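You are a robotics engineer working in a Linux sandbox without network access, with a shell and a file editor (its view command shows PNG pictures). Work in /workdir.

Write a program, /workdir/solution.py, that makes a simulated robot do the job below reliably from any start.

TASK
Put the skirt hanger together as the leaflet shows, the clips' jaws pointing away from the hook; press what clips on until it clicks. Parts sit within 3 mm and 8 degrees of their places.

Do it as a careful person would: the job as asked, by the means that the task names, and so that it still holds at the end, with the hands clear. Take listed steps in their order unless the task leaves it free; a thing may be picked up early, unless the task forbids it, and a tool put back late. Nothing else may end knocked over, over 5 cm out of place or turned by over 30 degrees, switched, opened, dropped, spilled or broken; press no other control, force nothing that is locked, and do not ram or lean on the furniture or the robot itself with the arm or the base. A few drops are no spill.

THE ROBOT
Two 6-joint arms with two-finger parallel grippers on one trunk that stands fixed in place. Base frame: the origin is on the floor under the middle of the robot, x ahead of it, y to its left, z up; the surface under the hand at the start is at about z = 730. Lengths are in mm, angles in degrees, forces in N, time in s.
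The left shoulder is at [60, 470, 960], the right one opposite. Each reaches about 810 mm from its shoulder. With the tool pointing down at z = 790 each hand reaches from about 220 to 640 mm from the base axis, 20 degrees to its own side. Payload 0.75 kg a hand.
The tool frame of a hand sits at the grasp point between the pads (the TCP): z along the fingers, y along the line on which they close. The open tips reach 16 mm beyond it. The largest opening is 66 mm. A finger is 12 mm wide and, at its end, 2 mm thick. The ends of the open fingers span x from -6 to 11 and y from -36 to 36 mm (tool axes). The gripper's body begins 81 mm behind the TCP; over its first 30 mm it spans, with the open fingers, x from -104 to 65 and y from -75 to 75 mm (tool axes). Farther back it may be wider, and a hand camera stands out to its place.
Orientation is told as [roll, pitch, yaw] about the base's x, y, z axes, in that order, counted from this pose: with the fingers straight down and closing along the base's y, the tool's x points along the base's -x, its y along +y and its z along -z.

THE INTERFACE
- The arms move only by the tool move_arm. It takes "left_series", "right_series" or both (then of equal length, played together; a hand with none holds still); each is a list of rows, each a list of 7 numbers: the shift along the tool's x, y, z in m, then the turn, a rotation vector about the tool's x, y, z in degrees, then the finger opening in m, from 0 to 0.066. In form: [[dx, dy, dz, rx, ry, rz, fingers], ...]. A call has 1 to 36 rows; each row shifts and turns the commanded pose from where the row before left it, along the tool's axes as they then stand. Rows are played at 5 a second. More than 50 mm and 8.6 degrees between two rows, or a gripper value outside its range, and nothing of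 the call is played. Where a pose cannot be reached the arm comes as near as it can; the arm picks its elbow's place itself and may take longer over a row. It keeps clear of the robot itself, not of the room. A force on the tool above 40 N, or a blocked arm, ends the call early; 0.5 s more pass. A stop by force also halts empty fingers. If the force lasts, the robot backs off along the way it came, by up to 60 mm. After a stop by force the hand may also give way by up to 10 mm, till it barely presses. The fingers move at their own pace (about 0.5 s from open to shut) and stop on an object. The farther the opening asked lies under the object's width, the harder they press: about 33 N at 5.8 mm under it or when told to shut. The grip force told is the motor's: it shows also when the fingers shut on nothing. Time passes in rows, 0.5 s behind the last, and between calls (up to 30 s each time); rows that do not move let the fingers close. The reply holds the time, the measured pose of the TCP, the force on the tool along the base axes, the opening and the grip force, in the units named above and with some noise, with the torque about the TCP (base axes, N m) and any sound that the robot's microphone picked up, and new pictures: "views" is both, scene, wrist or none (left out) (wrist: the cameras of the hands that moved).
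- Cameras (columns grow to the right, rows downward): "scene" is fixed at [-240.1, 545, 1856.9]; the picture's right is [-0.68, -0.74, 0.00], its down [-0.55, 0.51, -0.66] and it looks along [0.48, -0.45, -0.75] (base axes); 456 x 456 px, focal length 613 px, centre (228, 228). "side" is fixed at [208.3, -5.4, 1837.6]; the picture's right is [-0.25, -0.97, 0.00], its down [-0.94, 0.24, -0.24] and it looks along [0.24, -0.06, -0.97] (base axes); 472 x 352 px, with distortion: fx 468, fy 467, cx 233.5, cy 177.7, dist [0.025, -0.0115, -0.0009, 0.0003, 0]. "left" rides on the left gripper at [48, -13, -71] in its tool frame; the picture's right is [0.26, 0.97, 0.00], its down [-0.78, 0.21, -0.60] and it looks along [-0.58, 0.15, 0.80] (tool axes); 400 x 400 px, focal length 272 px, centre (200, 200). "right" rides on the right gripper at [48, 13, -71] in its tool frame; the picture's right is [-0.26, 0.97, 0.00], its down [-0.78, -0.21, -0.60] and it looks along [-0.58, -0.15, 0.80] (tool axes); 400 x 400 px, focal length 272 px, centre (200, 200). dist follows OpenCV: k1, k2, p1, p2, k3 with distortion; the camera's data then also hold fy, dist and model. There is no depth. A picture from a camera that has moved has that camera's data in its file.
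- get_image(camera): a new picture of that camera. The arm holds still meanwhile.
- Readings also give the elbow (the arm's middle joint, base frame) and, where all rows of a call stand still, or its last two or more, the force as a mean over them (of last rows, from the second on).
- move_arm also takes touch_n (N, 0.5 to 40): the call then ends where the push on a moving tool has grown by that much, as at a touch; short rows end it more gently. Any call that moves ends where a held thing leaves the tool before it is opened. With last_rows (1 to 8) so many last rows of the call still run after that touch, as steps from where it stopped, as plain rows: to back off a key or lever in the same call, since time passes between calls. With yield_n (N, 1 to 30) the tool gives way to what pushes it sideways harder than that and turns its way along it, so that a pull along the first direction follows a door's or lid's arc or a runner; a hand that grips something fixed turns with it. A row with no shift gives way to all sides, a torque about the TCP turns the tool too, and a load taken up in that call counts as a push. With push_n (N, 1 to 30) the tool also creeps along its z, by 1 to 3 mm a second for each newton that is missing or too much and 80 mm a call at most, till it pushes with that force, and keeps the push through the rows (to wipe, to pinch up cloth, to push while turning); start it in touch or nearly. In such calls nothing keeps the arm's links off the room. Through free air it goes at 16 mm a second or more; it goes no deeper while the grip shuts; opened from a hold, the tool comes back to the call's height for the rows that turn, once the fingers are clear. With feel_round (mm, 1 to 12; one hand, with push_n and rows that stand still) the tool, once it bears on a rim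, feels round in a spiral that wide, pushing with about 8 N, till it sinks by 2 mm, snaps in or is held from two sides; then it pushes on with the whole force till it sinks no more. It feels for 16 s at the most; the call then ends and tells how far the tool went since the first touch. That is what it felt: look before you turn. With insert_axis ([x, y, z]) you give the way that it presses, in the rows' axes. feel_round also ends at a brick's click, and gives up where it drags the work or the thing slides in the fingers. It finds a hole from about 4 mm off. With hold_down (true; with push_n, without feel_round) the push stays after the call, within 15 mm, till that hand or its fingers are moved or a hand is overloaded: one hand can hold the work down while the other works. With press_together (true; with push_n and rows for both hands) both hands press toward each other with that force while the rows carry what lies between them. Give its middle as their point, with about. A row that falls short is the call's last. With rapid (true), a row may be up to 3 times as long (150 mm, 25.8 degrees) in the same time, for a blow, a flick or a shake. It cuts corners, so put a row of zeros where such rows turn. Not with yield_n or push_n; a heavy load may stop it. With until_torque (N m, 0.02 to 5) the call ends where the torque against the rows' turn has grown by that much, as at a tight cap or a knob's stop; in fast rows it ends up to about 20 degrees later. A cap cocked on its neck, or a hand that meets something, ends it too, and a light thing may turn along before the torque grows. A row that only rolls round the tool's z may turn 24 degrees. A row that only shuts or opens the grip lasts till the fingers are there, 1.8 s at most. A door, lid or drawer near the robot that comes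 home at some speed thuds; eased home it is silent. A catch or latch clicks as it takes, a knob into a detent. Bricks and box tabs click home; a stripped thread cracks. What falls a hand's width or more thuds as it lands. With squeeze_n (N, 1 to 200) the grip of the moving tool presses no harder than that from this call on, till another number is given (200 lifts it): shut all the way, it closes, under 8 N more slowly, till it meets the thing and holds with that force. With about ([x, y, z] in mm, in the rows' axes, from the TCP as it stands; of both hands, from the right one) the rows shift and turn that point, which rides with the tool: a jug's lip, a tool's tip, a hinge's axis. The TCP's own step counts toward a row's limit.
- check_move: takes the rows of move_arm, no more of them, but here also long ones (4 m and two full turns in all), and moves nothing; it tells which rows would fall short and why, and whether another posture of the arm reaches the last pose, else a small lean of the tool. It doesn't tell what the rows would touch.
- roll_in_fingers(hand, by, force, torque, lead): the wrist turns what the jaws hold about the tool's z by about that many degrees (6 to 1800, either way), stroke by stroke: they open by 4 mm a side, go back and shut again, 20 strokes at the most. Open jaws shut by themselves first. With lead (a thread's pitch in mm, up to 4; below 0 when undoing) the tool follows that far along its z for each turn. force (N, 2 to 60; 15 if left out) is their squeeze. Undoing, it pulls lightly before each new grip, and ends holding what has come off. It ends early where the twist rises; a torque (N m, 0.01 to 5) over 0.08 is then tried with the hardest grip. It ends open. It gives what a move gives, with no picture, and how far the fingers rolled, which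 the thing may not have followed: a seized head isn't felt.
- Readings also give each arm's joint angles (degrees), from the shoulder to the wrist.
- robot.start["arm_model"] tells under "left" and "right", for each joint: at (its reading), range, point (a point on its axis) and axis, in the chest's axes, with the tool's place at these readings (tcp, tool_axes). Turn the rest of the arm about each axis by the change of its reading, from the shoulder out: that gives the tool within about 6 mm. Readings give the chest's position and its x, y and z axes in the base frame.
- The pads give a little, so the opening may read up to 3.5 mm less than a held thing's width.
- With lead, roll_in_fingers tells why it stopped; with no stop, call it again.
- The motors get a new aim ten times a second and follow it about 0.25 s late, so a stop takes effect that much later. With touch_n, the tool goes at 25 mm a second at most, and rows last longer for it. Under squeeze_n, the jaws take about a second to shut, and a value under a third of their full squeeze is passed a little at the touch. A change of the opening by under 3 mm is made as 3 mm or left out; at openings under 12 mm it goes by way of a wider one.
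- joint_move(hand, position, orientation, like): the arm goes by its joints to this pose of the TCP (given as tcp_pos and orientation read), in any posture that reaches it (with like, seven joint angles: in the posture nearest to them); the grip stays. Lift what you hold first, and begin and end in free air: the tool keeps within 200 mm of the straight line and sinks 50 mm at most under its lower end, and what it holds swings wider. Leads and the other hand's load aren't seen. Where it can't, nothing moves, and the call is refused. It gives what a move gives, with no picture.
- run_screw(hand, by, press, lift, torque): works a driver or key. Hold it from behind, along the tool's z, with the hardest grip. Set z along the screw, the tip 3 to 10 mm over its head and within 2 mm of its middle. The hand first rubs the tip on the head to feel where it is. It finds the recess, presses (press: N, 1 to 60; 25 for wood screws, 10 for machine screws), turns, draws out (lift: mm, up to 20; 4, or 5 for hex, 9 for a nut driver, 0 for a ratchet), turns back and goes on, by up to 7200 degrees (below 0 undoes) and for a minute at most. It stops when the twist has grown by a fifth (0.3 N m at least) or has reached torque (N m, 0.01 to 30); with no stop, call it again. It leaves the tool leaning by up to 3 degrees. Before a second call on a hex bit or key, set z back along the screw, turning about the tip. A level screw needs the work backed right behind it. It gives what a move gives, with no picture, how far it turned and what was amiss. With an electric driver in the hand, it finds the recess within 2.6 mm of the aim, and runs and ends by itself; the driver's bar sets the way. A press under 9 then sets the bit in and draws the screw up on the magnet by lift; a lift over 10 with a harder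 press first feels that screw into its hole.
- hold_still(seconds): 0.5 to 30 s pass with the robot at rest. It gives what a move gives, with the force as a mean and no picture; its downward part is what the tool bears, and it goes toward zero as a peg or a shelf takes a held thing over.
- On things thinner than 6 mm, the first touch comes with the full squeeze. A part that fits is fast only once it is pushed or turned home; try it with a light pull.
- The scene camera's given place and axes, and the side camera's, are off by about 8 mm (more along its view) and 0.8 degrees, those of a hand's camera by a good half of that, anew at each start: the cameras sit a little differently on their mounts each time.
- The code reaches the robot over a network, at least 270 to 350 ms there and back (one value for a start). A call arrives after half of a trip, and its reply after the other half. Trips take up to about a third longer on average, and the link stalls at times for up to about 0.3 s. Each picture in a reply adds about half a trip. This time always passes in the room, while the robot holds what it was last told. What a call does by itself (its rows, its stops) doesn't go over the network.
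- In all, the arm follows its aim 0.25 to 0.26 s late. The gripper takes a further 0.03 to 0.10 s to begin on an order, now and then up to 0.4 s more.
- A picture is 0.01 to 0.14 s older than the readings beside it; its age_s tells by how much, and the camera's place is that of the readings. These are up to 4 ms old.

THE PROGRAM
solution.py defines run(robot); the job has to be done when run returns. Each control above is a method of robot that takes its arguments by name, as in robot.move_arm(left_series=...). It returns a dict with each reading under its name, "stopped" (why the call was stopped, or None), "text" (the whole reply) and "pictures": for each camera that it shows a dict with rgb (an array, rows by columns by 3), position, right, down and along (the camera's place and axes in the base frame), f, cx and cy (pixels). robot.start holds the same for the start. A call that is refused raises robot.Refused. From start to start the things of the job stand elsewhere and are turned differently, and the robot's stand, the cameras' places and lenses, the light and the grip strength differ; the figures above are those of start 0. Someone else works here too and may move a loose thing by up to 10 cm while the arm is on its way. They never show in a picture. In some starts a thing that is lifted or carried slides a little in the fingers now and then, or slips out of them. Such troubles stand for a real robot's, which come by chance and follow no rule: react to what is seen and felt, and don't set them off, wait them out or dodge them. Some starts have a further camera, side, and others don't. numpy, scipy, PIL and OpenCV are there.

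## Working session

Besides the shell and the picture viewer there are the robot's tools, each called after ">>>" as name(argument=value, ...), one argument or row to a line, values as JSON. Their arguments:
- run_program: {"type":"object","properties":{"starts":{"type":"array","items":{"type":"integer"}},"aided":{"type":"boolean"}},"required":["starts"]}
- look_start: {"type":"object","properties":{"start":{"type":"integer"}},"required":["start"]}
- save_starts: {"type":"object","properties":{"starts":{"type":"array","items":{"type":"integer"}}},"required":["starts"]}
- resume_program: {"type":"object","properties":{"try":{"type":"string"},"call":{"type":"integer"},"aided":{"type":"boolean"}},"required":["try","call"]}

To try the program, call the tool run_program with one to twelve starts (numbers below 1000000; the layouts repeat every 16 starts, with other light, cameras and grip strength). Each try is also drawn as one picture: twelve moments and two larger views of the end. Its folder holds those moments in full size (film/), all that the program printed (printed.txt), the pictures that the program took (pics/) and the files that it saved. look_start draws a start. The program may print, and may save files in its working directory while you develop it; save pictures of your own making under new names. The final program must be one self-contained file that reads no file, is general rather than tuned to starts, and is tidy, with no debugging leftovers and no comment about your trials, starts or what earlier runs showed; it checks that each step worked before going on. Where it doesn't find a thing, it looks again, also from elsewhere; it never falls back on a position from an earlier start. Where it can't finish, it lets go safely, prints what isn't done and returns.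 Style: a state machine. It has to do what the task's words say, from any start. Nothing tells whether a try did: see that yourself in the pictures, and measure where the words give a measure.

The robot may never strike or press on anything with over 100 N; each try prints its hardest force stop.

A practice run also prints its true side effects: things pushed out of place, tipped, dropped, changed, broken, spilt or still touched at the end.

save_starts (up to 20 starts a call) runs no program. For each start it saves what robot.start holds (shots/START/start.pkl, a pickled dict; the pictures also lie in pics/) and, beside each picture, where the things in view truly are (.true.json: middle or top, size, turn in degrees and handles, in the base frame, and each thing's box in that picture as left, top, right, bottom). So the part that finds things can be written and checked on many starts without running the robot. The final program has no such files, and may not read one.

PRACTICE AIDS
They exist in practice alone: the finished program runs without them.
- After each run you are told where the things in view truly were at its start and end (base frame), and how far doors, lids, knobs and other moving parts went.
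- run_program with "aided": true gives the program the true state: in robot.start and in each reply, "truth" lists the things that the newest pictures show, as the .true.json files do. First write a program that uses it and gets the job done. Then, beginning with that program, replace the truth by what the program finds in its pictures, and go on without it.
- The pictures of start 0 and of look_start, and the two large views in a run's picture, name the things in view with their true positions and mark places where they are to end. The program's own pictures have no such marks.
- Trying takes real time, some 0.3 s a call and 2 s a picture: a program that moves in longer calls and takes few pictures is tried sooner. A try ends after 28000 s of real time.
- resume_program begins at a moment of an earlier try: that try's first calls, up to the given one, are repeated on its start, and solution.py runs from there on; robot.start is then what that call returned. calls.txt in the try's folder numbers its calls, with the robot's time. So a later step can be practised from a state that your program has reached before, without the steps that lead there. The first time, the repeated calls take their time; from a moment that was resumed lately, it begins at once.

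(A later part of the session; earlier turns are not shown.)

```bash
cd /workdir && cat src/h_job.py
```

```text
# ---------------------------------------------------------------------------- the job


class Job(Work):
    """The state machine: each state is a method that returns the next one."""
    PATIENCE = 200  # states for one step

    def __init__(self, robot):
        super().__init__(robot)
        self.checkpoint = self.set_up  # where the work goes on after a setback
        self.resume = self.touch_table  # where it goes on after the frame has been brought back
        self.lane = self.home = self.area = None
        self.part, self.leads = None, []  # where the next part is thought to lie, and where else it may
        self.passing = None  # how it is to change hands, if it has to be turned over
        self.footing = None  # the tool's pose before it last lifted the part
        self.astray = self.fell = self.located = self.studied = False
        self.effort = self.looks = self.tries = self.presses = self.pushes = 0

    def run(self):
        state = self.set_up
        while state:
            log("STATE", state.__name__, STEPS[self.done % len(STEPS)][0])
            self.effort += 1
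            try:
                state = self.give_up() if self.effort > self.PATIENCE else state()
            except (Setback, self.robot.Refused):
                log("SETBACK", WHERE())
                state = self.recover

    # ------------------------------------------------------------------------ getting ready

    def set_up(self):
        """Calibrate the arms in turn, until both have seen the frame in one place."""
        lays = {}
        for arm in self.arms:
            arm.resume()
        for arm in (self.right, self.left) * 3:
            if arm in lays and self.tie(arm, lays[arm]):
                self.checkpoint, self.effort = self.map_table, 0
                return self.map_table
            if not self.locate(arm, 2 if arm in lays else 6):
                break
            lays[arm] = len(self.lays) - 1
        self.effort += 80
        return self.set_up

    def map_table(self):
        """Find the trays and the parts, and a place between the trays where both arms reach the frame."""
        right, left = self.survey(self.right, -430), self.survey(self.left, 240)
        trays = [plan.layer(GREEN, TRAY) > 0.5 for plan in (right, left)]
        right_ys, left_ys = (Plan.Y[tray.sum(1) > 40, 0] for tray in trays)
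        if not (len(right_ys) and len(left_ys)):
            self.effort += 80
            return self.map_table
        far = Plan.X[0, trays[0].sum(0) > 40].max()
        self.lane = (right_ys.max() + left_ys.min()) / 2
        self.home = flat(370, np.clip(-110, right_ys.max() + 175, left_ys.min() - 168), TABLE, -90)
        self.area = ((Plan.Y > right_ys.min() - 100) & (Plan.Y < left_ys.max() + 100)
                     & (Plan.X < far + np.where(Plan.Y < right_ys.max(), 70, 10)))
        for arm, ys in ((self.right, right_ys), (self.left, left_ys)):
            arm.berth, arm.wall, arm.leaflet = ys.mean(), right_ys.min() - 165, (far + 15, right_ys.max() + 20)
        log("trays", right_ys[[0, -1]], left_ys[[0, -1]], far)
        for name, kind in KINDS.items():
            count = sum(n == name for n, _ in STEPS)
            known = lookalikes(self.lying, kind.stuff)
            found = (left if name in STAGES else right).spot(SHAPES[name], kind.stuff, kind.lying, kind.top,
                                                             kind.period, count, self.area, known)
            self.loose[name] = sorted((T for score, T in found if score > 0.3), key=lambda T: -apart(T, self.home))
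            log(name, [(round(float(s), 2), P(T)) for s, T in found])
        self.checkpoint, self.effort = self.find_frame, 0
        return self.bring_frame

    def find_frame(self):
        """Look for the frame all over the table, with a hand that is free."""
        free = [arm for arm in self.arms if not arm.laden]
        self.located = self.locate(self.right if self.right in free and self.effort < 100 else free[0], 2)
        self.effort += 6 if self.located else 80
        return self.bring_frame if self.located else self.find_frame

    def bring_frame(self):
        """Drag the frame to its place, unless the held part's target is still in reach."""
        laden = self.right.laden or self.left.laden
        if laden and self.reaches(self.arm, self.arm.tool, self.target @ self.move.grasp):
            return self.carry
        if self.off_home() > (10 if laden or self.drags else 20):
            return self.bring_frame if self.drag_frame(self.frame_way(self.home, self.lane)) else self.find_frame
        self.drags = 0
        return self.carry if laden else self.resume

    def off_home(self):
        """How far the frame is from its place, in mm or in half degrees."""
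        return max(apart(self.frame, self.home), 2 * abs(wrap(yaw_of(self.frame) - yaw_of(self.home))))

    def touch_table(self):
        """Feel how high the table is for each hand."""
        for arm in self.arms:
            self.other(arm).park()
            point = act(self.frame, (-70 * arm.side, 0, 0))
            arm.opening = OPEN
            arm.travel(arm.over(point, arm.bearing(point), 90), look=True)
            if not self.see_frame(arm, (3, 3, 2, 0.5, 0.5, 1)):
                return self.find_frame
            for x, y in ((-95, -40), (-40, 30)):
                self.sound(arm, act(levelled(self.frame, TABLE), (x * arm.side, y, 0)))
        self.refine()
        log("error", self.left.error, self.right.error)
        self.checkpoint, self.located, self.effort = self.search, False, 0
        mark(self, "ready")
        return self.choose

    # ------------------------------------------------------------------------ taking a part

    def choose(self):
        """Decide which part is next. One that has gone astray comes first, since it may be in the way."""
        if self.done == len(STEPS):
            return self.finish
        if self.off_home() > (40 if self.astray else 20):
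            self.resume = self.search if self.astray else self.choose
            return self.bring_frame
        loose, grasp = self.loose[self.name], pinch(self.kind.point, self.kind.yaw)
        if loose and not self.leads and not self.astray:
            loose[:] = sorted(loose, key=lambda T: min(5, self.room(T @ grasp, self.kind.width)))
            self.leads = [loose.pop()]
        if not self.leads:
            return self.search
        self.part, self.studied, self.passing = self.leads.pop(), False, None
        return self.inspect

    def search(self):
        """Look for the part: first around where it was last, then over each third of the table."""
        kind, rounds = self.kind, self.looks % 4
        self.looks += 1
        self.astray &= rounds < 3
        if rounds == 0 and self.part is not None:
            plan = self.look_around(self.nearest(self.part), [self.part[:3, 3]] * 3, 190, 0)
        else:
            sides = [(self.right, -430), (self.right, -160), (self.left, 240)]
            plan = self.survey(*sides[::-1 if self.name in STAGES else 1][rounds - 1])
            self.effort += 8
        known = lookalikes(self.placed + self.lying, kind.stuff)
        found = plan.spot(self.shape, kind.stuff, TRAY + 3, kind.top, kind.period, 3, self.area, known)
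        self.leads = [T for score, T in found[::-1] if score > max(0.4 if self.looks < 5 else 0.25, 0.7 * found[0][0])]
        log("found", [(round(float(s), 2), P(T)) for s, T in found])
        return self.choose

    def inspect(self):
        """Find the exact pose of a part that lies flat, and decide which hand takes it and how."""
        others = [(self.hanger, self.frame)]
        for look in range(3):
            move = self.route(self.part) if tilt_of(self.part) < 5 else None
            if not move:
                break
            arm, guess = move.arm, move.source
            log("move", arm.name, move.cost, P(move.source), P(move.grasp), move.final)
            self.other(arm).park()
            arm.opening = OPEN
            arm.travel(self.lookout(arm, raised(levelled(guess, guess[2, 3]) @ move.grasp, 32)), look=True)
            view = arm.view()
            fit = self.fit_lying([view], guess, 16, others)
            log("inspect", fit.share, fit.seen, P(fit.pose), TRUE(self.name, fit.pose))
            if fit.share < (0.55 if self.studied else 0.68) or fit.seen < 30 or not self.lies_flat(fit.pose):
                break
            self.note(view, fit.pose)
            self.part = self.flatten(view, fit.pose, others)
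            room, change = self.room(self.part @ move.grasp, move.width), untwist(inv(guess) @ fit.pose)
            log("level", P(self.part), room, len(self.rim), self.on_tray)
            if self.is_seated():
                return self.recheck
            if np.linalg.norm(change[:2]) < 6 and np.linalg.norm(change[3:]) < 20 and (look or room > 3):
                self.move = move
                cramped = room < 3 and not self.is_staged(self.part)
                return self.approach if cramped or self.fumbles % 3 == 2 else self.pick
        return self.study

    def study(self):
        """Find the part's pose, however it lies, by looking at it from several sides."""
        arm, again, self.studied = self.nearest(self.part), self.studied, True
        arm.opening = OPEN
        points = act(self.part, np.outer((-0.7, 0, 0.7), (*self.kind.span, 0)) + self.kind.point)
        views = self.look_around(arm, points[np.argsort(-points[:, 1])], 75, 18).views
        if not views:
            return self.choose
        fit = self.fit_lying(views, self.part, 120, [(self.hanger, self.frame)])
        log("study", len(views), fit.share, fit.seen, P(fit.pose), TRUE(self.name, fit.pose))
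        if fit.share < 0.55 or fit.seen < 30:
            return self.choose
        moved = apart(fit.pose, self.part)
        self.note(views[-1], fit.pose)
        if self.is_seated():
            return self.recheck
        if again or not self.lies_flat(fit.pose) and moved < 25:
            return self.approach
        return self.inspect

    def note(self, view, part):
        """Take note of where the part has been seen."""
        self.part, self.looks = part, 0
        self.loose[self.name] = [T for T in self.loose[self.name] if apart(T, part) > 10]
        self.find_tray(view, part)

    def is_seated(self):
        """Tells whether the part lies on its seat, and pushing it home has not been tried in vain."""
        return self.pushes < 3 and self.miss(self.part)[0] < 2.5 and tilt_of(self.part) < 20

    def recheck(self):
        self.move = self.route(self.frame @ self.seat)
        return self.check if self.move else self.find_frame

    def approach(self):
        """Get ready to turn over or lay aside a part that cannot go straight to its seat."""
        if self.name in STAGES and tilt_of(self.part) > 165 and self.is_staged(self.part):
            self.passing = self.hand_over(self.part)
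        move = self.passing[0] if self.passing else self.rescue(self.part)
        log("RESCUE", move and (move.arm.name, round(move.cost), P(move.source @ move.grasp), move.width,
                                P(move.target), P(move.target @ move.grasp)))
        if not move:
            return self.choose
        self.move, self.part = move, move.source
        self.other(move.arm).park()
        move.arm.opening = OPEN
        move.arm.travel(raised(move.source @ move.grasp, 35))
        return self.pick

    def pick(self):
        """Take the part, and note how it sits in the fingers."""
        arm, grasp, width = self.arm, self.move.grasp, self.move.width
        goal = self.part @ grasp
        bottom, top = self.shape.heights(self.part)
        play = np.clip(self.room(goal, width) - 1.5, 3.5, 7.5) + 3.5 * abs(goal[2, 1])
        arm.opening = min(OPEN, width + 2 * play)
        arm.go(raised(goal, 25), step=20)
        self.fumbles += 1
        arm.descend(goal, min(20, top - act(goal, TIP)[2] + 3))
        log("at", untwist(inv(goal) @ arm.tool), arm.force, arm.opening)
        arm.grip(0, look=True)
        log("grip", arm.width, arm.force)
        if self.name == "bar" and width == self.kind.width and arm.grips(self.kind.top):  # it is on edge
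            self.part, self.passing = raised(self.part @ self.roll(90), (width - self.kind.top) / 2), None
            self.move = self.move._replace(grasp=inv(self.part) @ goal, width=self.kind.top, final=False)
            log("ON EDGE")
        if not arm.grips(self.move.width):
            log("WIDTH", arm.width)
            return self.recover
        share = self.note_grip(self.part)
        if self.move.final and self.name == "clip":
            if self.fit_held(self.appears @ flat(0, 1.8, 0, 180), 2).share > share:
                log("FLIPPED")
                return self.recover
        self.leads, self.astray = [], False
        self.fumbles = self.tries = self.looks = self.presses = self.pushes = 0
        self.left.heard = self.right.heard = ""
        arm.hang = arm.tool[2, 3] - bottom + (6 if tilt_of(self.part) > 20 else 0)
        return self.lift

    def lift(self):
        """Lift the part, and see that it comes free if it lay on the hanger."""
        on_hanger = self.miss(self.part)[0] < 15 or not self.move.final and apart(self.part, self.frame) < 170
        self.footing = self.arm.tool
        self.arm.lift(25, look=on_hanger)
        if on_hanger and self.is_caught():
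            return self.put_back
        return self.pass_on if self.passing else self.carry

    def put_back(self):
        """The part has taken the hanger along. Put it down again."""
        log("CAUGHT")
        self.arm.go(self.footing, step=4, free=False)
        self.part, self.fumbles, self.astray = self.arm.tool @ self.held, 1, True
        self.let_go(12)
        self.resume = self.check if self.clicked() and self.move.final else self.search
        return self.find_frame

    def pass_on(self):
        """Hold the part on end, and let the other hand take it from its other side."""
        giver, (_, move, meeting) = self.arm, self.passing
        giver.travel(pose(MEETING, giver.tool[:3, :3]))
        giver.go(meeting @ self.move.grasp, level=False, look=True)
        if not self.holding():
            return self.dropped
        self.see_held()
        taker, part = move.arm, giver.tool @ self.held
        taker.opening = move.width + 30
        taker.go(part @ move.grasp @ pose(-40 * UP), look=True)
        fit = taker.view().fit(self.shape, part, (4, 4, 4, 1.5, 1.5, 1.5), pose(MEETING))
        log("offered", fit.share, fit.seen, untwist(inv(part) @ fit.pose))
        if fit.share < 0.55:
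            return self.swing_back
        taker.settle(fit.pose @ move.grasp @ pose(2 * UP), 1.5)
        taker.grip(0)
        log("taken", taker.width, taker.force, giver.force)
        if taker.grips(move.width):
            self.move, taker.hang, giver.hang = move, giver.hang, None
            self.note_grip(fit.pose)
        return self.swing_back

    def swing_back(self):
        """Draw the empty hand off the part that is held on end, and hold that level again."""
        free = self.other(self.arm)
        free.grip(OPEN)
        if apart(free.tool, self.arm.tool) < 120:
            free.go(free.tool @ pose(-60 * UP), step=15)
        free.park()
        self.arm.go(pose(MEETING, (self.target @ self.move.grasp)[:3, :3]), level=False)
        return self.carry

    # ------------------------------------------------------------------------ putting it in its place

    def carry(self):
        """Bring the part near its place, and look at both."""
        arm, expected = self.arm, self.target
        if not self.reaches(arm, arm.tool, self.over_target(0)):
            return self.set_aside
        self.other(arm).park()
        goal = self.lookout(arm, self.over_target(self.hover()), self.kind.aside)
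        if apart(arm.tool, self.over_target(0)) < 20:
            arm.go(goal, step=12, look=True, free=False)
        else:
            arm.travel(goal, look=True)
        if not self.holding():
            return self.dropped
        seen, located, self.located = self.see_held(), self.located, False
        others = [(self.shape, arm.tool @ self.held)]
        if self.frame_is_gone(arm, others) and not located:
            return self.find_frame
        if apart(expected, self.target) > 12:
            return self.carry
        if not self.move.final:
            return self.lay_down
        if self.name not in ("clip", "marker"):
            others += [(SHAPES[name], T) for name, T in self.placed]
            self.see_frame(arm, (1, 1, 0.1, 0.07, 0.07, 0.4), pose(act(arm.tool, (30, 0, 40))), others, SHAPES["frame"])
        return self.insert if seen else self.set_aside

    def set_aside(self):
        """Choose a place where the held part can be laid down and taken anew."""
        part = self.arm.tool @ self.held
        move = self.easiest(self.asides(self.arm, part, inv(self.held), self.move.width, 0, list(self.rests(part))))
        self.move = move or self.move._replace(target=inv(self.frame) @ levelled(part, LOW - 15), final=False)
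        return self.carry if move else self.lay_down

    def lay_down(self):
        arm = self.arm
        arm.go(self.over_target(max(15, self.hover())))
        arm.settle(self.over_target(15), 2)
        arm.go(self.over_target(-1), step=4, free=False)
        log("laid", self.standing())
        up = np.eye(3)[np.abs(self.target[2, :3]).argmax()]
        centre = self.target @ pose(self.shape.centre)
        fallen = pose(centre[:3, 3], rot(righting(centre, up * np.sign(centre[2, :3]))) @ centre[:3, :3])
        fallen = fallen @ pose(-self.shape.centre)
        self.part = raised(fallen, self.shape.heights(self.target)[0] - self.shape.heights(fallen)[0])
        if self.is_upside_down():
            self.part = self.part @ self.roll(180)
        self.leads, self.astray, self.layings = [self.part], True, self.layings + 1
        self.let_go(12)
        return self.choose

    def insert(self):
        """Lower the part onto its seat. Each further try aims a little farther off."""
        arm, kind = self.arm, self.kind
        spread = min(1.3, 0.25 * max(0, self.tries - 1))
        offset = flat(*self.random.normal(size=2) * spread, 0, self.random.normal() * 0.25 * spread)
        arm.go(self.over_target(self.hover(), offset), step=20)
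        for _ in range(6):
            arm.go(self.over_target(kind.rim + 4, offset), step=6)
            miss = self.standing() - untwist(offset)
            if np.hypot(miss[0], miss[1]) + max(kind.span) * np.radians(abs(miss[5])) < 0.9:
                break
        log("hover", self.standing(), HOVER(self))
        arm.go(self.over_target(max(-2, kind.rim - 6), offset), step=1.5, free=False)
        log("probe", self.standing(), arm.force)
        limit = kind.on + min(1.5, 0.3 * self.tries)
        if self.standing()[2] < max(kind.rim - 2, limit + 2):
            arm.go(self.over_target(-2, offset), step=2, free=False)
            log("down", self.standing(), arm.force)
        return self.press if self.clicked() or self.standing()[2] < limit else self.retry

    def press(self):
        """Press the part home and let go of it, unless it still stands too high or has yet to click."""
        self.part, self.astray = self.target, True
        for _ in range(2 * (self.name == "marker")):
            if abs(self.standing()[1]) > 0.7:
                self.arm.go(self.over_target(self.standing()[2] + 0.5), free=False)
                log("slid", self.standing(), self.arm.force)
        self.presses += 1
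        self.press_on(18 + 6 * self.presses if self.kind.clicks else 6)
        if not self.clicked() and (self.standing()[2] > self.kind.on or self.kind.clicks and self.presses < 3):
            return self.retry
        log("IN", self.name, self.tries)
        self.let_go(7)
        return self.check

    def retry(self):
        """Lift the part off what it has missed."""
        self.tries, self.footing = self.tries + 1, self.arm.tool
        self.arm.lift(self.hover() - self.standing()[2], look=True)
        if not self.holding():
            return self.dropped
        if self.clicked() or self.is_caught():
            return self.put_back
        return self.set_aside if self.tries >= 10 or self.is_upside_down() else self.carry

    def is_upside_down(self):
        """A strip looks the same from both sides, but one that has fallen over does not click."""
        return self.name == "strip" and self.fell and self.presses >= 2

    def push_home(self):
        """Press on the part with the tips of the shut fingers."""
        arm = self.arm
        self.pushes += 1
        goal = self.target @ pose((0, self.kind.middle, self.kind.top), self.move.grasp[:3, :3]) @ pose(-TIP)
        arm.opening = 0
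        arm.go(raised(goal, 20))
        arm.settle(raised(goal, 6), 1.2)
        arm.go(goal, step=2, free=False)
        self.press_on(18 + 6 * self.pushes if self.kind.clicks else 12)
        arm.lift(20)
        arm.opening = OPEN
        return self.check

    def press_on(self, limit):
        """Press ever harder until the part has clicked home: up to the limit, and beyond it after a first click."""
        arm, command = self.arm, self.arm.command
        for force in range(6, 31, 6):
            if 0 < self.clicked() < self.kind.clicks or not self.clicked() and force <= limit:
                arm.bear_down(6)
                log("press", self.standing(), arm.force)
        arm.play([command])

    def let_go(self, play):
        arm = self.arm
        arm.hang = None
        arm.grip(arm.width + play)
        arm.lift(20 + 15 * abs(arm.tool[2, 1]))
        arm.opening = OPEN

    def check(self):
        """See that the part is on its seat, and that it has clicked if it clips on."""
        arm, located, self.located = self.arm, self.located, False
        self.other(arm).park()
        goal = self.lookout(arm, raised(self.target @ self.move.grasp, 32))
        (arm.go if apart(arm.tool, self.target) < 60 else arm.travel)(goal, look=True)
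        if self.frame_is_gone(arm, [(self.shape, self.target)]) and not located:
            self.resume = self.check
            return self.find_frame
        fit = self.fit_lying([arm.view()], self.target, 0 if self.clicked() else 30)
        log("CHECK", self.name, fit.share, untwist(inv(self.target) @ fit.pose), TRUE(self.name, self.target))
        beside, above = self.miss(fit.pose)
        in_place = fit.share > 0.55 and beside < 3.5
        if not self.clicked() and (self.kind.clicks or not in_place or above > 2 + self.kind.rim / 2):
            self.part, self.astray = self.target, True
            self.pushes += 3 * (not in_place)
            return self.push_home if self.pushes < 3 else self.search
        self.done += 1
        self.hanger = hanger_shape(self.done)
        self.part, self.leads, self.astray, self.fell = None, [], False, False
        self.effort = self.looks = self.pushes = self.layings = 0
        self.left.heard = self.right.heard = ""
        mark(self, self.done)
        return self.choose

    # ------------------------------------------------------------------------ setbacks and the end

    def dropped(self):
        """The fingers have lost the part."""
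        log("DROPPED", P(self.arm.tool @ self.held))
        self.part, self.astray, self.fell = levelled(self.arm.tool @ self.held, TRAY), True, True
        self.let_go(self.move.width + 10)
        return self.check if self.move.final and apart(self.part, self.target) < 10 else self.search

    def recover(self):
        """Get the hands clear after a stop or a bad grasp, and go on from what they hold."""
        for arm in self.arms:
            if not arm.laden and arm.tool[2, 3] < CLEAR - 20:
                self.astray = self.move is not None
                arm.grip(arm.width + 8)
                arm.lift(30)
            if not arm.laden:
                arm.opening = OPEN
        if not (self.left.laden or self.right.laden):
            return self.check if self.clicked() and self.move and self.move.final else self.checkpoint
        self.arm.grip(0)
        if not self.holding():
            return self.dropped
        if self.clicked() and self.move.final:
            return self.press
        if self.arm.tool[2, 3] > MEETING[2] - 50 and self.passing:
            return self.swing_back
        self.arm.lift(max(5, LOW + self.arm.hang - self.arm.tool[2, 3]))
        return self.bring_frame

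    def give_up(self):
        """Put down what is held, and tell what is left to do."""
        print("Not done:", ", ".join(name for name, _ in STEPS[self.done:]) or "moving the hands away")
        for arm in self.arms:
            with suppress(Setback, self.robot.Refused):
                if arm.laden:
                    arm.go(raised(arm.tool, TABLE + arm.hang - arm.tool[2, 3]), step=5, free=False, touch_n=8)
            with suppress(Setback, self.robot.Refused):
                arm.hang = None
                arm.grip(arm.width + 15)
                arm.park()

    def finish(self):
        self.checkpoint = self.finish
        for arm in self.arms:
            arm.park()
        print("The hanger is assembled.")


def run(robot):
    Job(robot).run()
```

```bash
cd /workdir && cat src/e_arm.py; . tools/show.sh; W=170 show 049_start168 136 172 | head -60
```

```text
# ---------------------------------------------------------------------------- arms

JOINTS = [0, 1, 3, 4, 5, 6]
OPEN = 66.0
CLEAR = TABLE + 75  # the empty hand travels at this height
LOW = TABLE + 38  # what it carries stays above this height
TRUNK_FRONT = 184.0
HAND_HULL = np.array([(65, 0, -90), (12, 77, -90), (12, -77, -90), (-14, 77, -90), (-14, -77, -90), (-104, 20, -105),
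                      (-104, -20, -105), (0, 45, 0), (0, -45, 0)])
TIP = np.array([3.8, 0.0, 15.7])


def pinch(point, yaw, lean=0.0):
    """The tool's pose that brings the middle of the fingers' ends to a point."""
    return pose(point, hand(yaw, lean)) @ pose(-TIP)


def drawn_back(tool, height):
    """The tool's pose so much higher, reached between the planes of its pads."""
    way = UP - tool[:3, 1] * tool[2, 1]
    return pose(way * height / way[2]) @ tool


def euler(angles):
    return rot((0, 0, angles[2])) @ rot((0, angles[1], 0)) @ rot((angles[0], 0, 0)) @ HAND_DOWN


def euler_of(R):
    R = R @ HAND_DOWN
    return np.degrees([np.arctan2(R[2, 1], R[2, 2]), -np.arcsin(R[2, 0]), np.arctan2(R[1, 0], R[0, 0])])


class Chain:
    """An arm's kinematics as its motors read it."""

    def __init__(self, model, chest):
        self.at, self.limits = np.array(model["at"])[JOINTS], np.array(model["range"])[JOINTS]
        self.points = act(chest, np.array(model["point"])[JOINTS])
        self.axes = unit(np.array(model["axis"])[JOINTS]) @ chest[:3, :3].T
        u, _, v = np.linalg.svd(np.array(model["tool_axes"]).T)
        self.tool = chest @ pose(model["tcp"], u @ v)

    def forward(self, q, jacobian=False):
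        """The tool's pose, and how it shifts (mm) and turns (degrees) per degree of each joint."""
        R, t, points, axes = np.eye(3), np.zeros(3), [], []
        for point, axis, angle in zip(self.points, self.axes, q - self.at):
            points.append(R @ point + t)
            axes.append(R @ axis)
            turn = rot(axes[-1] * angle)
            R, t = turn @ R, turn @ (t - points[-1]) + points[-1]
        T = pose(t, R) @ self.tool
        if not jacobian:
            return T
        return T, np.vstack([np.radians(np.cross(axes, T[:3, 3] - points)).T, np.transpose(axes)])

    def inverse(self, goal, q):
        """Joint angles near q that give the goal, or None."""
        scale = np.array([1, 1, 1, 3.5, 3.5, 3.5])
        for _ in range(25):
            T, J = self.forward(q, True)
            miss = np.r_[goal[:3, 3] - T[:3, 3], rotvec(goal[:3, :3] @ T[:3, :3].T)] * scale
            if np.linalg.norm(miss) < 0.02:
                return q
            J = J * scale[:, None]
            step = np.linalg.solve(J.T @ J + 0.003 * np.eye(6), J.T @ miss)
            q = q + step * min(1, 25 / np.abs(step).max())
        return None

    def solve(self, goal):
        """Joint angles for the goal with the elbow up and the wrist unflipped, or None."""
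        wrist = act(goal, (0, 0, -200)) - self.points[1]
        distance, across = np.linalg.norm(wrist), np.linalg.norm(wrist[:2])
        if not 230 < distance < 592:
            return None
        bend = np.degrees(np.arccos(distance / 606))
        slope = np.degrees(np.arctan2(wrist[2], across))
        bearing = np.degrees(np.arctan2(wrist[1], wrist[0]))
        q = np.array([bearing * self.axes[0, 2], 78.7 - slope - bend, 11.3 + 2 * bend, 0, 90 + slope - bend, 0])
        rest = rotvec(self.forward(q)[:3, :3].T @ goal[:3, :3])[2]
        q[5] = rest * np.sign(self.axes[5] @ self.tool[:3, 2])
        q = self.inverse(goal, q)
        if q is not None:
            q[5] = wrap(q[5])
        return q

    def margin(self, q):
        """Degrees to the nearest joint limit, to a straight elbow or to a straight wrist."""
        return min((q - self.limits[:, 0]).min(), (self.limits[:, 1] - q).min(), q[2] - 33, q[4] - 8)


class Setback(Exception):
    """A move was stopped, or is out of reach."""


class Arm:
    """An arm that is commanded in true poses: it makes up for its readings' errors and for its joints' friction."""
    SLACK = np.array([0.27, 0.12, 0.22, 0.12, 0.1, 0.3])  # degrees of friction in an unloaded joint
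    SAG = np.array([(0, 0, 0, 0, 0, 0), (0, 3.1, -0.9, 0, -1.6, 0), (0, 0, 1.8, 0, -1.3, 0), (0, 0, 0, 3, 0, 0),
                    (0, 0, 0, 0, 1.4, 0), (0, 0, 0, 0, 0, 0)])  # degrees per metre of the tool's levers
    GRAIN = np.array([0.04, 0.06, 0.08, 0.2, 0.2, 0.2])
    STIFFNESS = np.array([0.75, 4.0, 3.4, 0.18, 0.65, 0.18])  # N m per degree

    def __init__(self, robot, name):
        self.robot, self.name, start = robot, name, robot.start
        self.side = 1 if name == "left" else -1
        self.chain = Chain(start["arm_model"][name], pose(start["chest position"], np.array(start["chest axes"]).T))
        self.error = np.zeros(12)
        self.drawn_mount = pose((48, -12.7 * self.side, -71.1),
                                rot((-31.18, -24.0, 72.42) if name == "left" else (-25.7, -33.39, 100.81)))
        self.mount, self.mount_fits = self.drawn_mount, []
        self.white = table_white(start["pictures"][name]["rgb"])
        self.opening, self.hang, self.heard = OPEN, None, ""
        self.berth, self.wall, self.leaflet = 380.0 * self.side, -np.inf, (np.inf, 0.0)
        self.more_sag, self.more_slack = np.zeros(6), np.zeros(6)
        self.read(start)
        self.command, self.commanded = self.q, self.measured

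    def read(self, reply):
        self.reply = reply
        self.measured = pose(reply[self.name + "_tcp_pos"], euler(reply[self.name + "_orientation"]))
        q = np.array(reply[self.name + "_joint angles"])[JOINTS]
        exact = self.chain.inverse(self.measured, q)
        self.q = q if exact is None else exact
        self.width = reply[self.name + "_grip_width"]
        self.force = np.array(reply[self.name + "_ft_force"])
        self.heard += str(reply.get("heard", ""))

    def true_pose(self, q, error=None):
        error = self.error if error is None else error
        return pose(error[6:9]) @ self.chain.forward(q + error[:6])

    def camera_pose(self, q, error=None):
        error = self.error if error is None else error
        return self.true_pose(q, error) @ pose(R=rot(error[9:])) @ self.mount

    @property
    def tool(self):
        return self.true_pose(self.q)

    @property
    def laden(self):
        return self.hang is not None

    def collides(self, tool, margin):
        """Tells whether the hand would meet the table, the wall on the right or the leaning leaflet."""
        x, y, z = act(tool, HAND_HULL).T
        return (z[:-2].min() < TABLE + 21 + margin or y.min() < self.wall + margin
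                or ((x - 0.47 * (z - TABLE) > self.leaflet[0] - margin) & (y > self.leaflet[1])).any())

    def joints(self, goal, near=None, margin=1.5):
        """The readings at which the tool truly has the goal pose, or None if it is out of reach."""
        if self.collides(goal, 2 * margin):
            return None
        goal = pose(-self.error[6:9]) @ goal
        q = self.chain.solve(goal) if near is None else self.chain.inverse(goal, near + self.error[:6])
        if q is None or self.chain.margin(q - self.error[:6]) < margin:
            return None
        q = q - self.error[:6]
        x, _, z = act(self.chain.forward(q), HAND_HULL).T
        return None if ((z < 930) & (x < TRUNK_FRONT + 2 * margin)).any() else q

    def line(self, begin, goal, step=35.0, level=False):
        """Joint angles along a straight line, one set a row, or None. If level, what is held does not tilt."""
        end = self.joints(goal)
        if end is None:
            return None
        origin = self.true_pose(begin)
        turn = np.abs(end - begin)[[0, 3, 4, 5]].sum()
        count = int(max(np.linalg.norm((goal - origin)[:3, 3]) / step, turn / 7.5)) + 1
        parts = np.arange(1, count + 1) / count
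        axes = [self.true_pose(begin + f * (end - begin))[:3, :3] for f in parts]
        if level:
            swing = sum(yaw_of(b @ a.T) for a, b in zip([origin[:3, :3]] + axes, axes))
            swing += wrap(yaw_of(goal @ inv(origin)) - swing)
            rest = rotvec(origin[:3, :3].T @ rot(-UP * swing) @ goal[:3, :3])
            axes = [rot(UP * swing * f) @ origin[:3, :3] @ rot(rest * f) for f in parts]
        line = [begin]
        for f, R in zip(parts, axes):
            near = line[-1] if level else begin + f * (end - begin)
            q = self.joints(pose(origin[:3, 3] + f * (goal - origin)[:3, 3], R), near, 0)
            strays = q is None or np.abs(q - near).max() > 20
            if strays and level:
                return None
            line.append(near if strays else q)
        return line[1:]

    def levers(self, q):
        """Each joint's lever, in metres, for a weight at the tool."""
        return -np.degrees(self.chain.forward(q, True)[1][2]) / 1000

    def aim(self, q, sense):
        """The command that brings the joints to q in a sense. Sag and friction both grow with the load."""
        sag = self.SAG @ self.levers(q)
        return q - sag - self.more_sag + sense * (self.SLACK + 0.5 * np.abs(sag) + self.more_slack)

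    def aims(self, path):
        """The commands that make the joints follow a path despite their friction, and each joint's last sense."""
        aims, q, aim, sense = [], self.q, self.command, np.zeros(6)
        for goal in path:
            moves = np.abs(goal - q) > self.GRAIN
            sense = np.where(moves, np.sign(goal - q), sense)
            aim = np.where(sense == 0, aim, self.aim(goal, sense))
            q = np.where(moves, goal, q)
            aims.append(aim)
        return aims, sense

    def play(self, aims, rest=1, look=False, **options):
        """Send joint commands as rows, and then rest rows that stand still."""
        commands = [self.command]
        for aim in aims:
            q = commands[-1]
            step = untwist(inv(self.chain.forward(q)) @ self.chain.forward(aim))
            parts = int(max(np.linalg.norm(step[:3]) / 45, np.linalg.norm(step[3:]) / 8)) + 1
            commands += [q + (aim - q) * (k + 1) / parts for k in range(parts)]
        commands = commands[1:] + commands[-1:] * rest
        while commands:
            batch, commands = commands[:36], commands[36:]
            self.send(batch, **options, **({"views": "wrist"} if look and not commands else {}))

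    def send(self, commands, **options):
        """One call. The robot rounds each row, so the next one makes up for that."""
        rows, T = [], self.commanded
        for q in commands:
            step = untwist(inv(T) @ self.chain.forward(q))
            shift, turn = step[:3].round(1), step[3:].round(2)
            rows.append([*(shift / 1000).tolist(), *turn.tolist(), self.opening / 1000])
            T = T @ pose(shift, rot(turn))
        self.read(self.robot.move_arm(**{self.name + "_series": rows}, **options))
        self.command, self.commanded = commands[-1], T
        if self.reply["stopped"] or any("out of reach" in key for key in self.reply):
            self.resume()
            raise Setback

    def resume(self):
        """Command the arm to where it is, so that its command is known."""
        aim = self.aim(self.q, 0)
        T = self.chain.forward(aim)
        position, angles = T[:3, 3].round(1), euler_of(T[:3, :3]).round(1)
        self.read(self.robot.joint_move(hand=self.name, position=position.tolist(), orientation=angles.tolist(),
                                        like=np.insert(aim, 2, 0).tolist()))
        self.command, self.commanded = aim, pose(position, euler(angles))

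    def go(self, *goals, step=35.0, free=True, level=True, **options):
        """Go through the goals. In free air, what the joints fall short by tells how they sag and rub."""
        path = [self.q]
        for goal in goals:
            line = self.line(path[-1], goal, step, level and self.laden)
            if line is None:
                raise Setback
            path += line
        aims, sense = self.aims(path[1:])
        self.play(aims, **options)
        if free:
            miss = np.clip(self.q - path[-1], -1, 1) * np.abs(sense)
            self.more_sag = 0.9 * self.more_sag + 0.5 * miss
            self.more_slack = 0.7 * self.more_slack - 0.2 * sense * miss

    def is_at(self, goal, within):
        return np.linalg.norm((self.tool - goal)[:3, 3] * (1, 1, 0.8)) < within

    def settle(self, goal, within):
        """Go to a goal in free air, and again while the hand has come to rest too far off it."""
        for _ in range(3):
            self.go(goal, step=8)
            if self.is_at(goal, within):
                break

    def descend(self, goal, height):
        """Come down to the goal from so high above it."""
        for _ in range(3):
            self.settle(drawn_back(goal, height), 1.5)
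            self.go(goal, step=6, free=False)
            if self.is_at(goal, 2):
                break
        if self.tool[2, 3] > goal[2, 3] + 3:
            raise Setback

    def in_reach(self, goal):
        """The goal, shifted toward the middle of the arm's reach as far as it has to be."""
        inward = unit((np.array([450, 350 * self.side, 0]) - goal[:3, 3]) * (1, 0.3, 0))
        goals = (pose(inward * shift) @ goal for shift in (0, 3, 7, 12, 20, 35, 60))
        return next((T for T in goals if self.joints(T) is not None), goal)

    def lift(self, height, **options):
        """Draw the hand up, and once more if it has stayed too low."""
        rise = raised if self.laden else drawn_back
        start, goal = (self.in_reach(rise(self.tool, h)) for h in (min(11, height / 2), height))
        self.go(start, goal, step=6, **options)
        if self.tool[2, 3] < goal[2, 3] - 3:
            self.go(goal, step=6, **options)

    def bear_down(self, force):
        """Press straight down by so many newtons more, or less."""
        push, steps = self.levers(self.q) * force / self.STIFFNESS, int(abs(force) / 3) + 1
        self.play([self.command + push * (k + 1) / steps for k in range(steps)], 2)

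    def grip(self, opening, **options):
        self.opening = float(np.clip(opening, 0, OPEN))
        self.play([], rest=3, **options)

    def grips(self, width):
        return width - 3.5 < self.width < width + 1.2

    def travel(self, goal, **options):
        """Go to the goal by a way that stays above everything on the table."""
        if goal is None:
            raise Setback
        here, level = self.tool, LOW + self.hang if self.laden else CLEAR
        stops = [self.in_reach(raised(T, level - T[2, 3])) for T in (here, goal) if T[2, 3] < level - 2]
        self.go(*(stops if apart(here, goal) > 15 else []), goal, **options)

    def park(self):
        """Make way for the other arm."""
        goal = pose((300, 380 * self.side, 930), hand(-20 * self.side))
        if self.laden:
            goal = pose((380, self.berth, LOW + self.hang + 3), self.tool[:3, :3])
        if apart(self.tool, goal) > 25:
            self.travel(goal)

    def over(self, point, yaw, height, lean=0.0):
        """A pose in reach that points the fingers at a place from some way off, as upright as may be."""
        across = unit(np.cross(point - self.chain.points[1], UP))
        for tilt in (0, 10, 20, 30, -10, 40):
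            R = rot(across * tilt) @ hand(yaw, lean)
            T = pose(point - R[:, 2] * height, R)
            if self.joints(T) is not None and self.joints(raised(T, max(0, CLEAR - T[2, 3]))) is not None:
                return T
        return None

    def bearing(self, point):
        """The yaw at which the hand is not twisted when it is over a point."""
        return np.degrees(np.arctan2(*(point - self.chain.points[1])[1::-1]))

    def look(self):
        self.play([], look=True)

    def picture(self):
        if self.name not in self.reply.get("pictures", {}):
            self.look()
        return self.reply["pictures"][self.name]

    def view(self):
        """What the hand's camera sees now."""
        view = View(self.picture(), self.camera_pose(self.q), self.white)
        view.mask_fingers(self.tool, self.width)
        return view

    def find_mount(self):
        """Find how the camera sits on the hand, from the open fingers in its picture."""
        view, fingers = View(self.picture(), np.eye(4), self.white), finger_shape(self.width)

        def fit_from(shift):
            return view.fit(fingers, pose(shift) @ inv(self.drawn_mount), (3.2, 3.2, 6, 0.35, 0.35, 0.35), np.eye(4))

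        fit = max((fit_from(UP * z) for z in (0, -12, 12)), key=lambda f: f.share)
        for _ in range(2):
            fit = max(fit_from((fit.pose @ self.drawn_mount)[:3, 3]), fit, key=lambda f: f.share)
        if fit.share > 0.75:
            self.mount_fits.append(untwist(fit.pose @ self.drawn_mount))
            self.mount = self.drawn_mount @ inv(twist(np.median(self.mount_fits, axis=0)))


#136 probe [ 0.38  0.25  7.13 -0.01 -0.18  0.29] [0.6 1.  1.6]
#137 down [ 0.28 -0.8   0.14 -0.2  -0.19  0.12] [-5.5 -4.8  4.1]
#139 IN bar 1
#142 CHECK bar 0.88 [ 0.84 -0.72  0.1  -0.02 -0.3  -0.  ] 
#142 MARK 1 t= 475.8 cpu 32
#142 move left 20.69 (408.0 138.0 743.0 y0.0 t0.0) (-2.9 0.0 14.4 y0.0 t156.0) False
#144 inspect 0.88 193.53 (394.8 125.2 741.4 y0.2 t0.4) 
#144 move left 20.7 (393.9 125.2 742.0 y0.2 t0.1) (-5.1 0.0 13.8 y0.0 t148.0) False
#145 inspect 0.92 203.17 (393.9 124.9 742.7 y0.1 t0.7) 
#148 at [-0.19 -0.07 -0.64  0.01  0.02  0.16] [-2.9  4.1  3. ] 26.8
#149 grip 10.9 [-1.2  3.3  2.6]
#150 SETBACK carry:1940 travel:915 go:854
#152 SETBACK carry:1940 travel:915 go:854
#154 SETBACK carry:1940 travel:915 go:854
#156 SETBACK carry:1940 travel:915 go:854
#158 SETBACK carry:1940 travel:915 go:854
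#160 SETBACK carry:1940 travel:915 go:854
#162 SETBACK carry:1940 travel:915 go:854
#164 SETBACK carry:1940 travel:915 go:854
#166 SETBACK carry:1940 travel:915 go:854
#168 SETBACK carry:1940 travel:915 go:854
```

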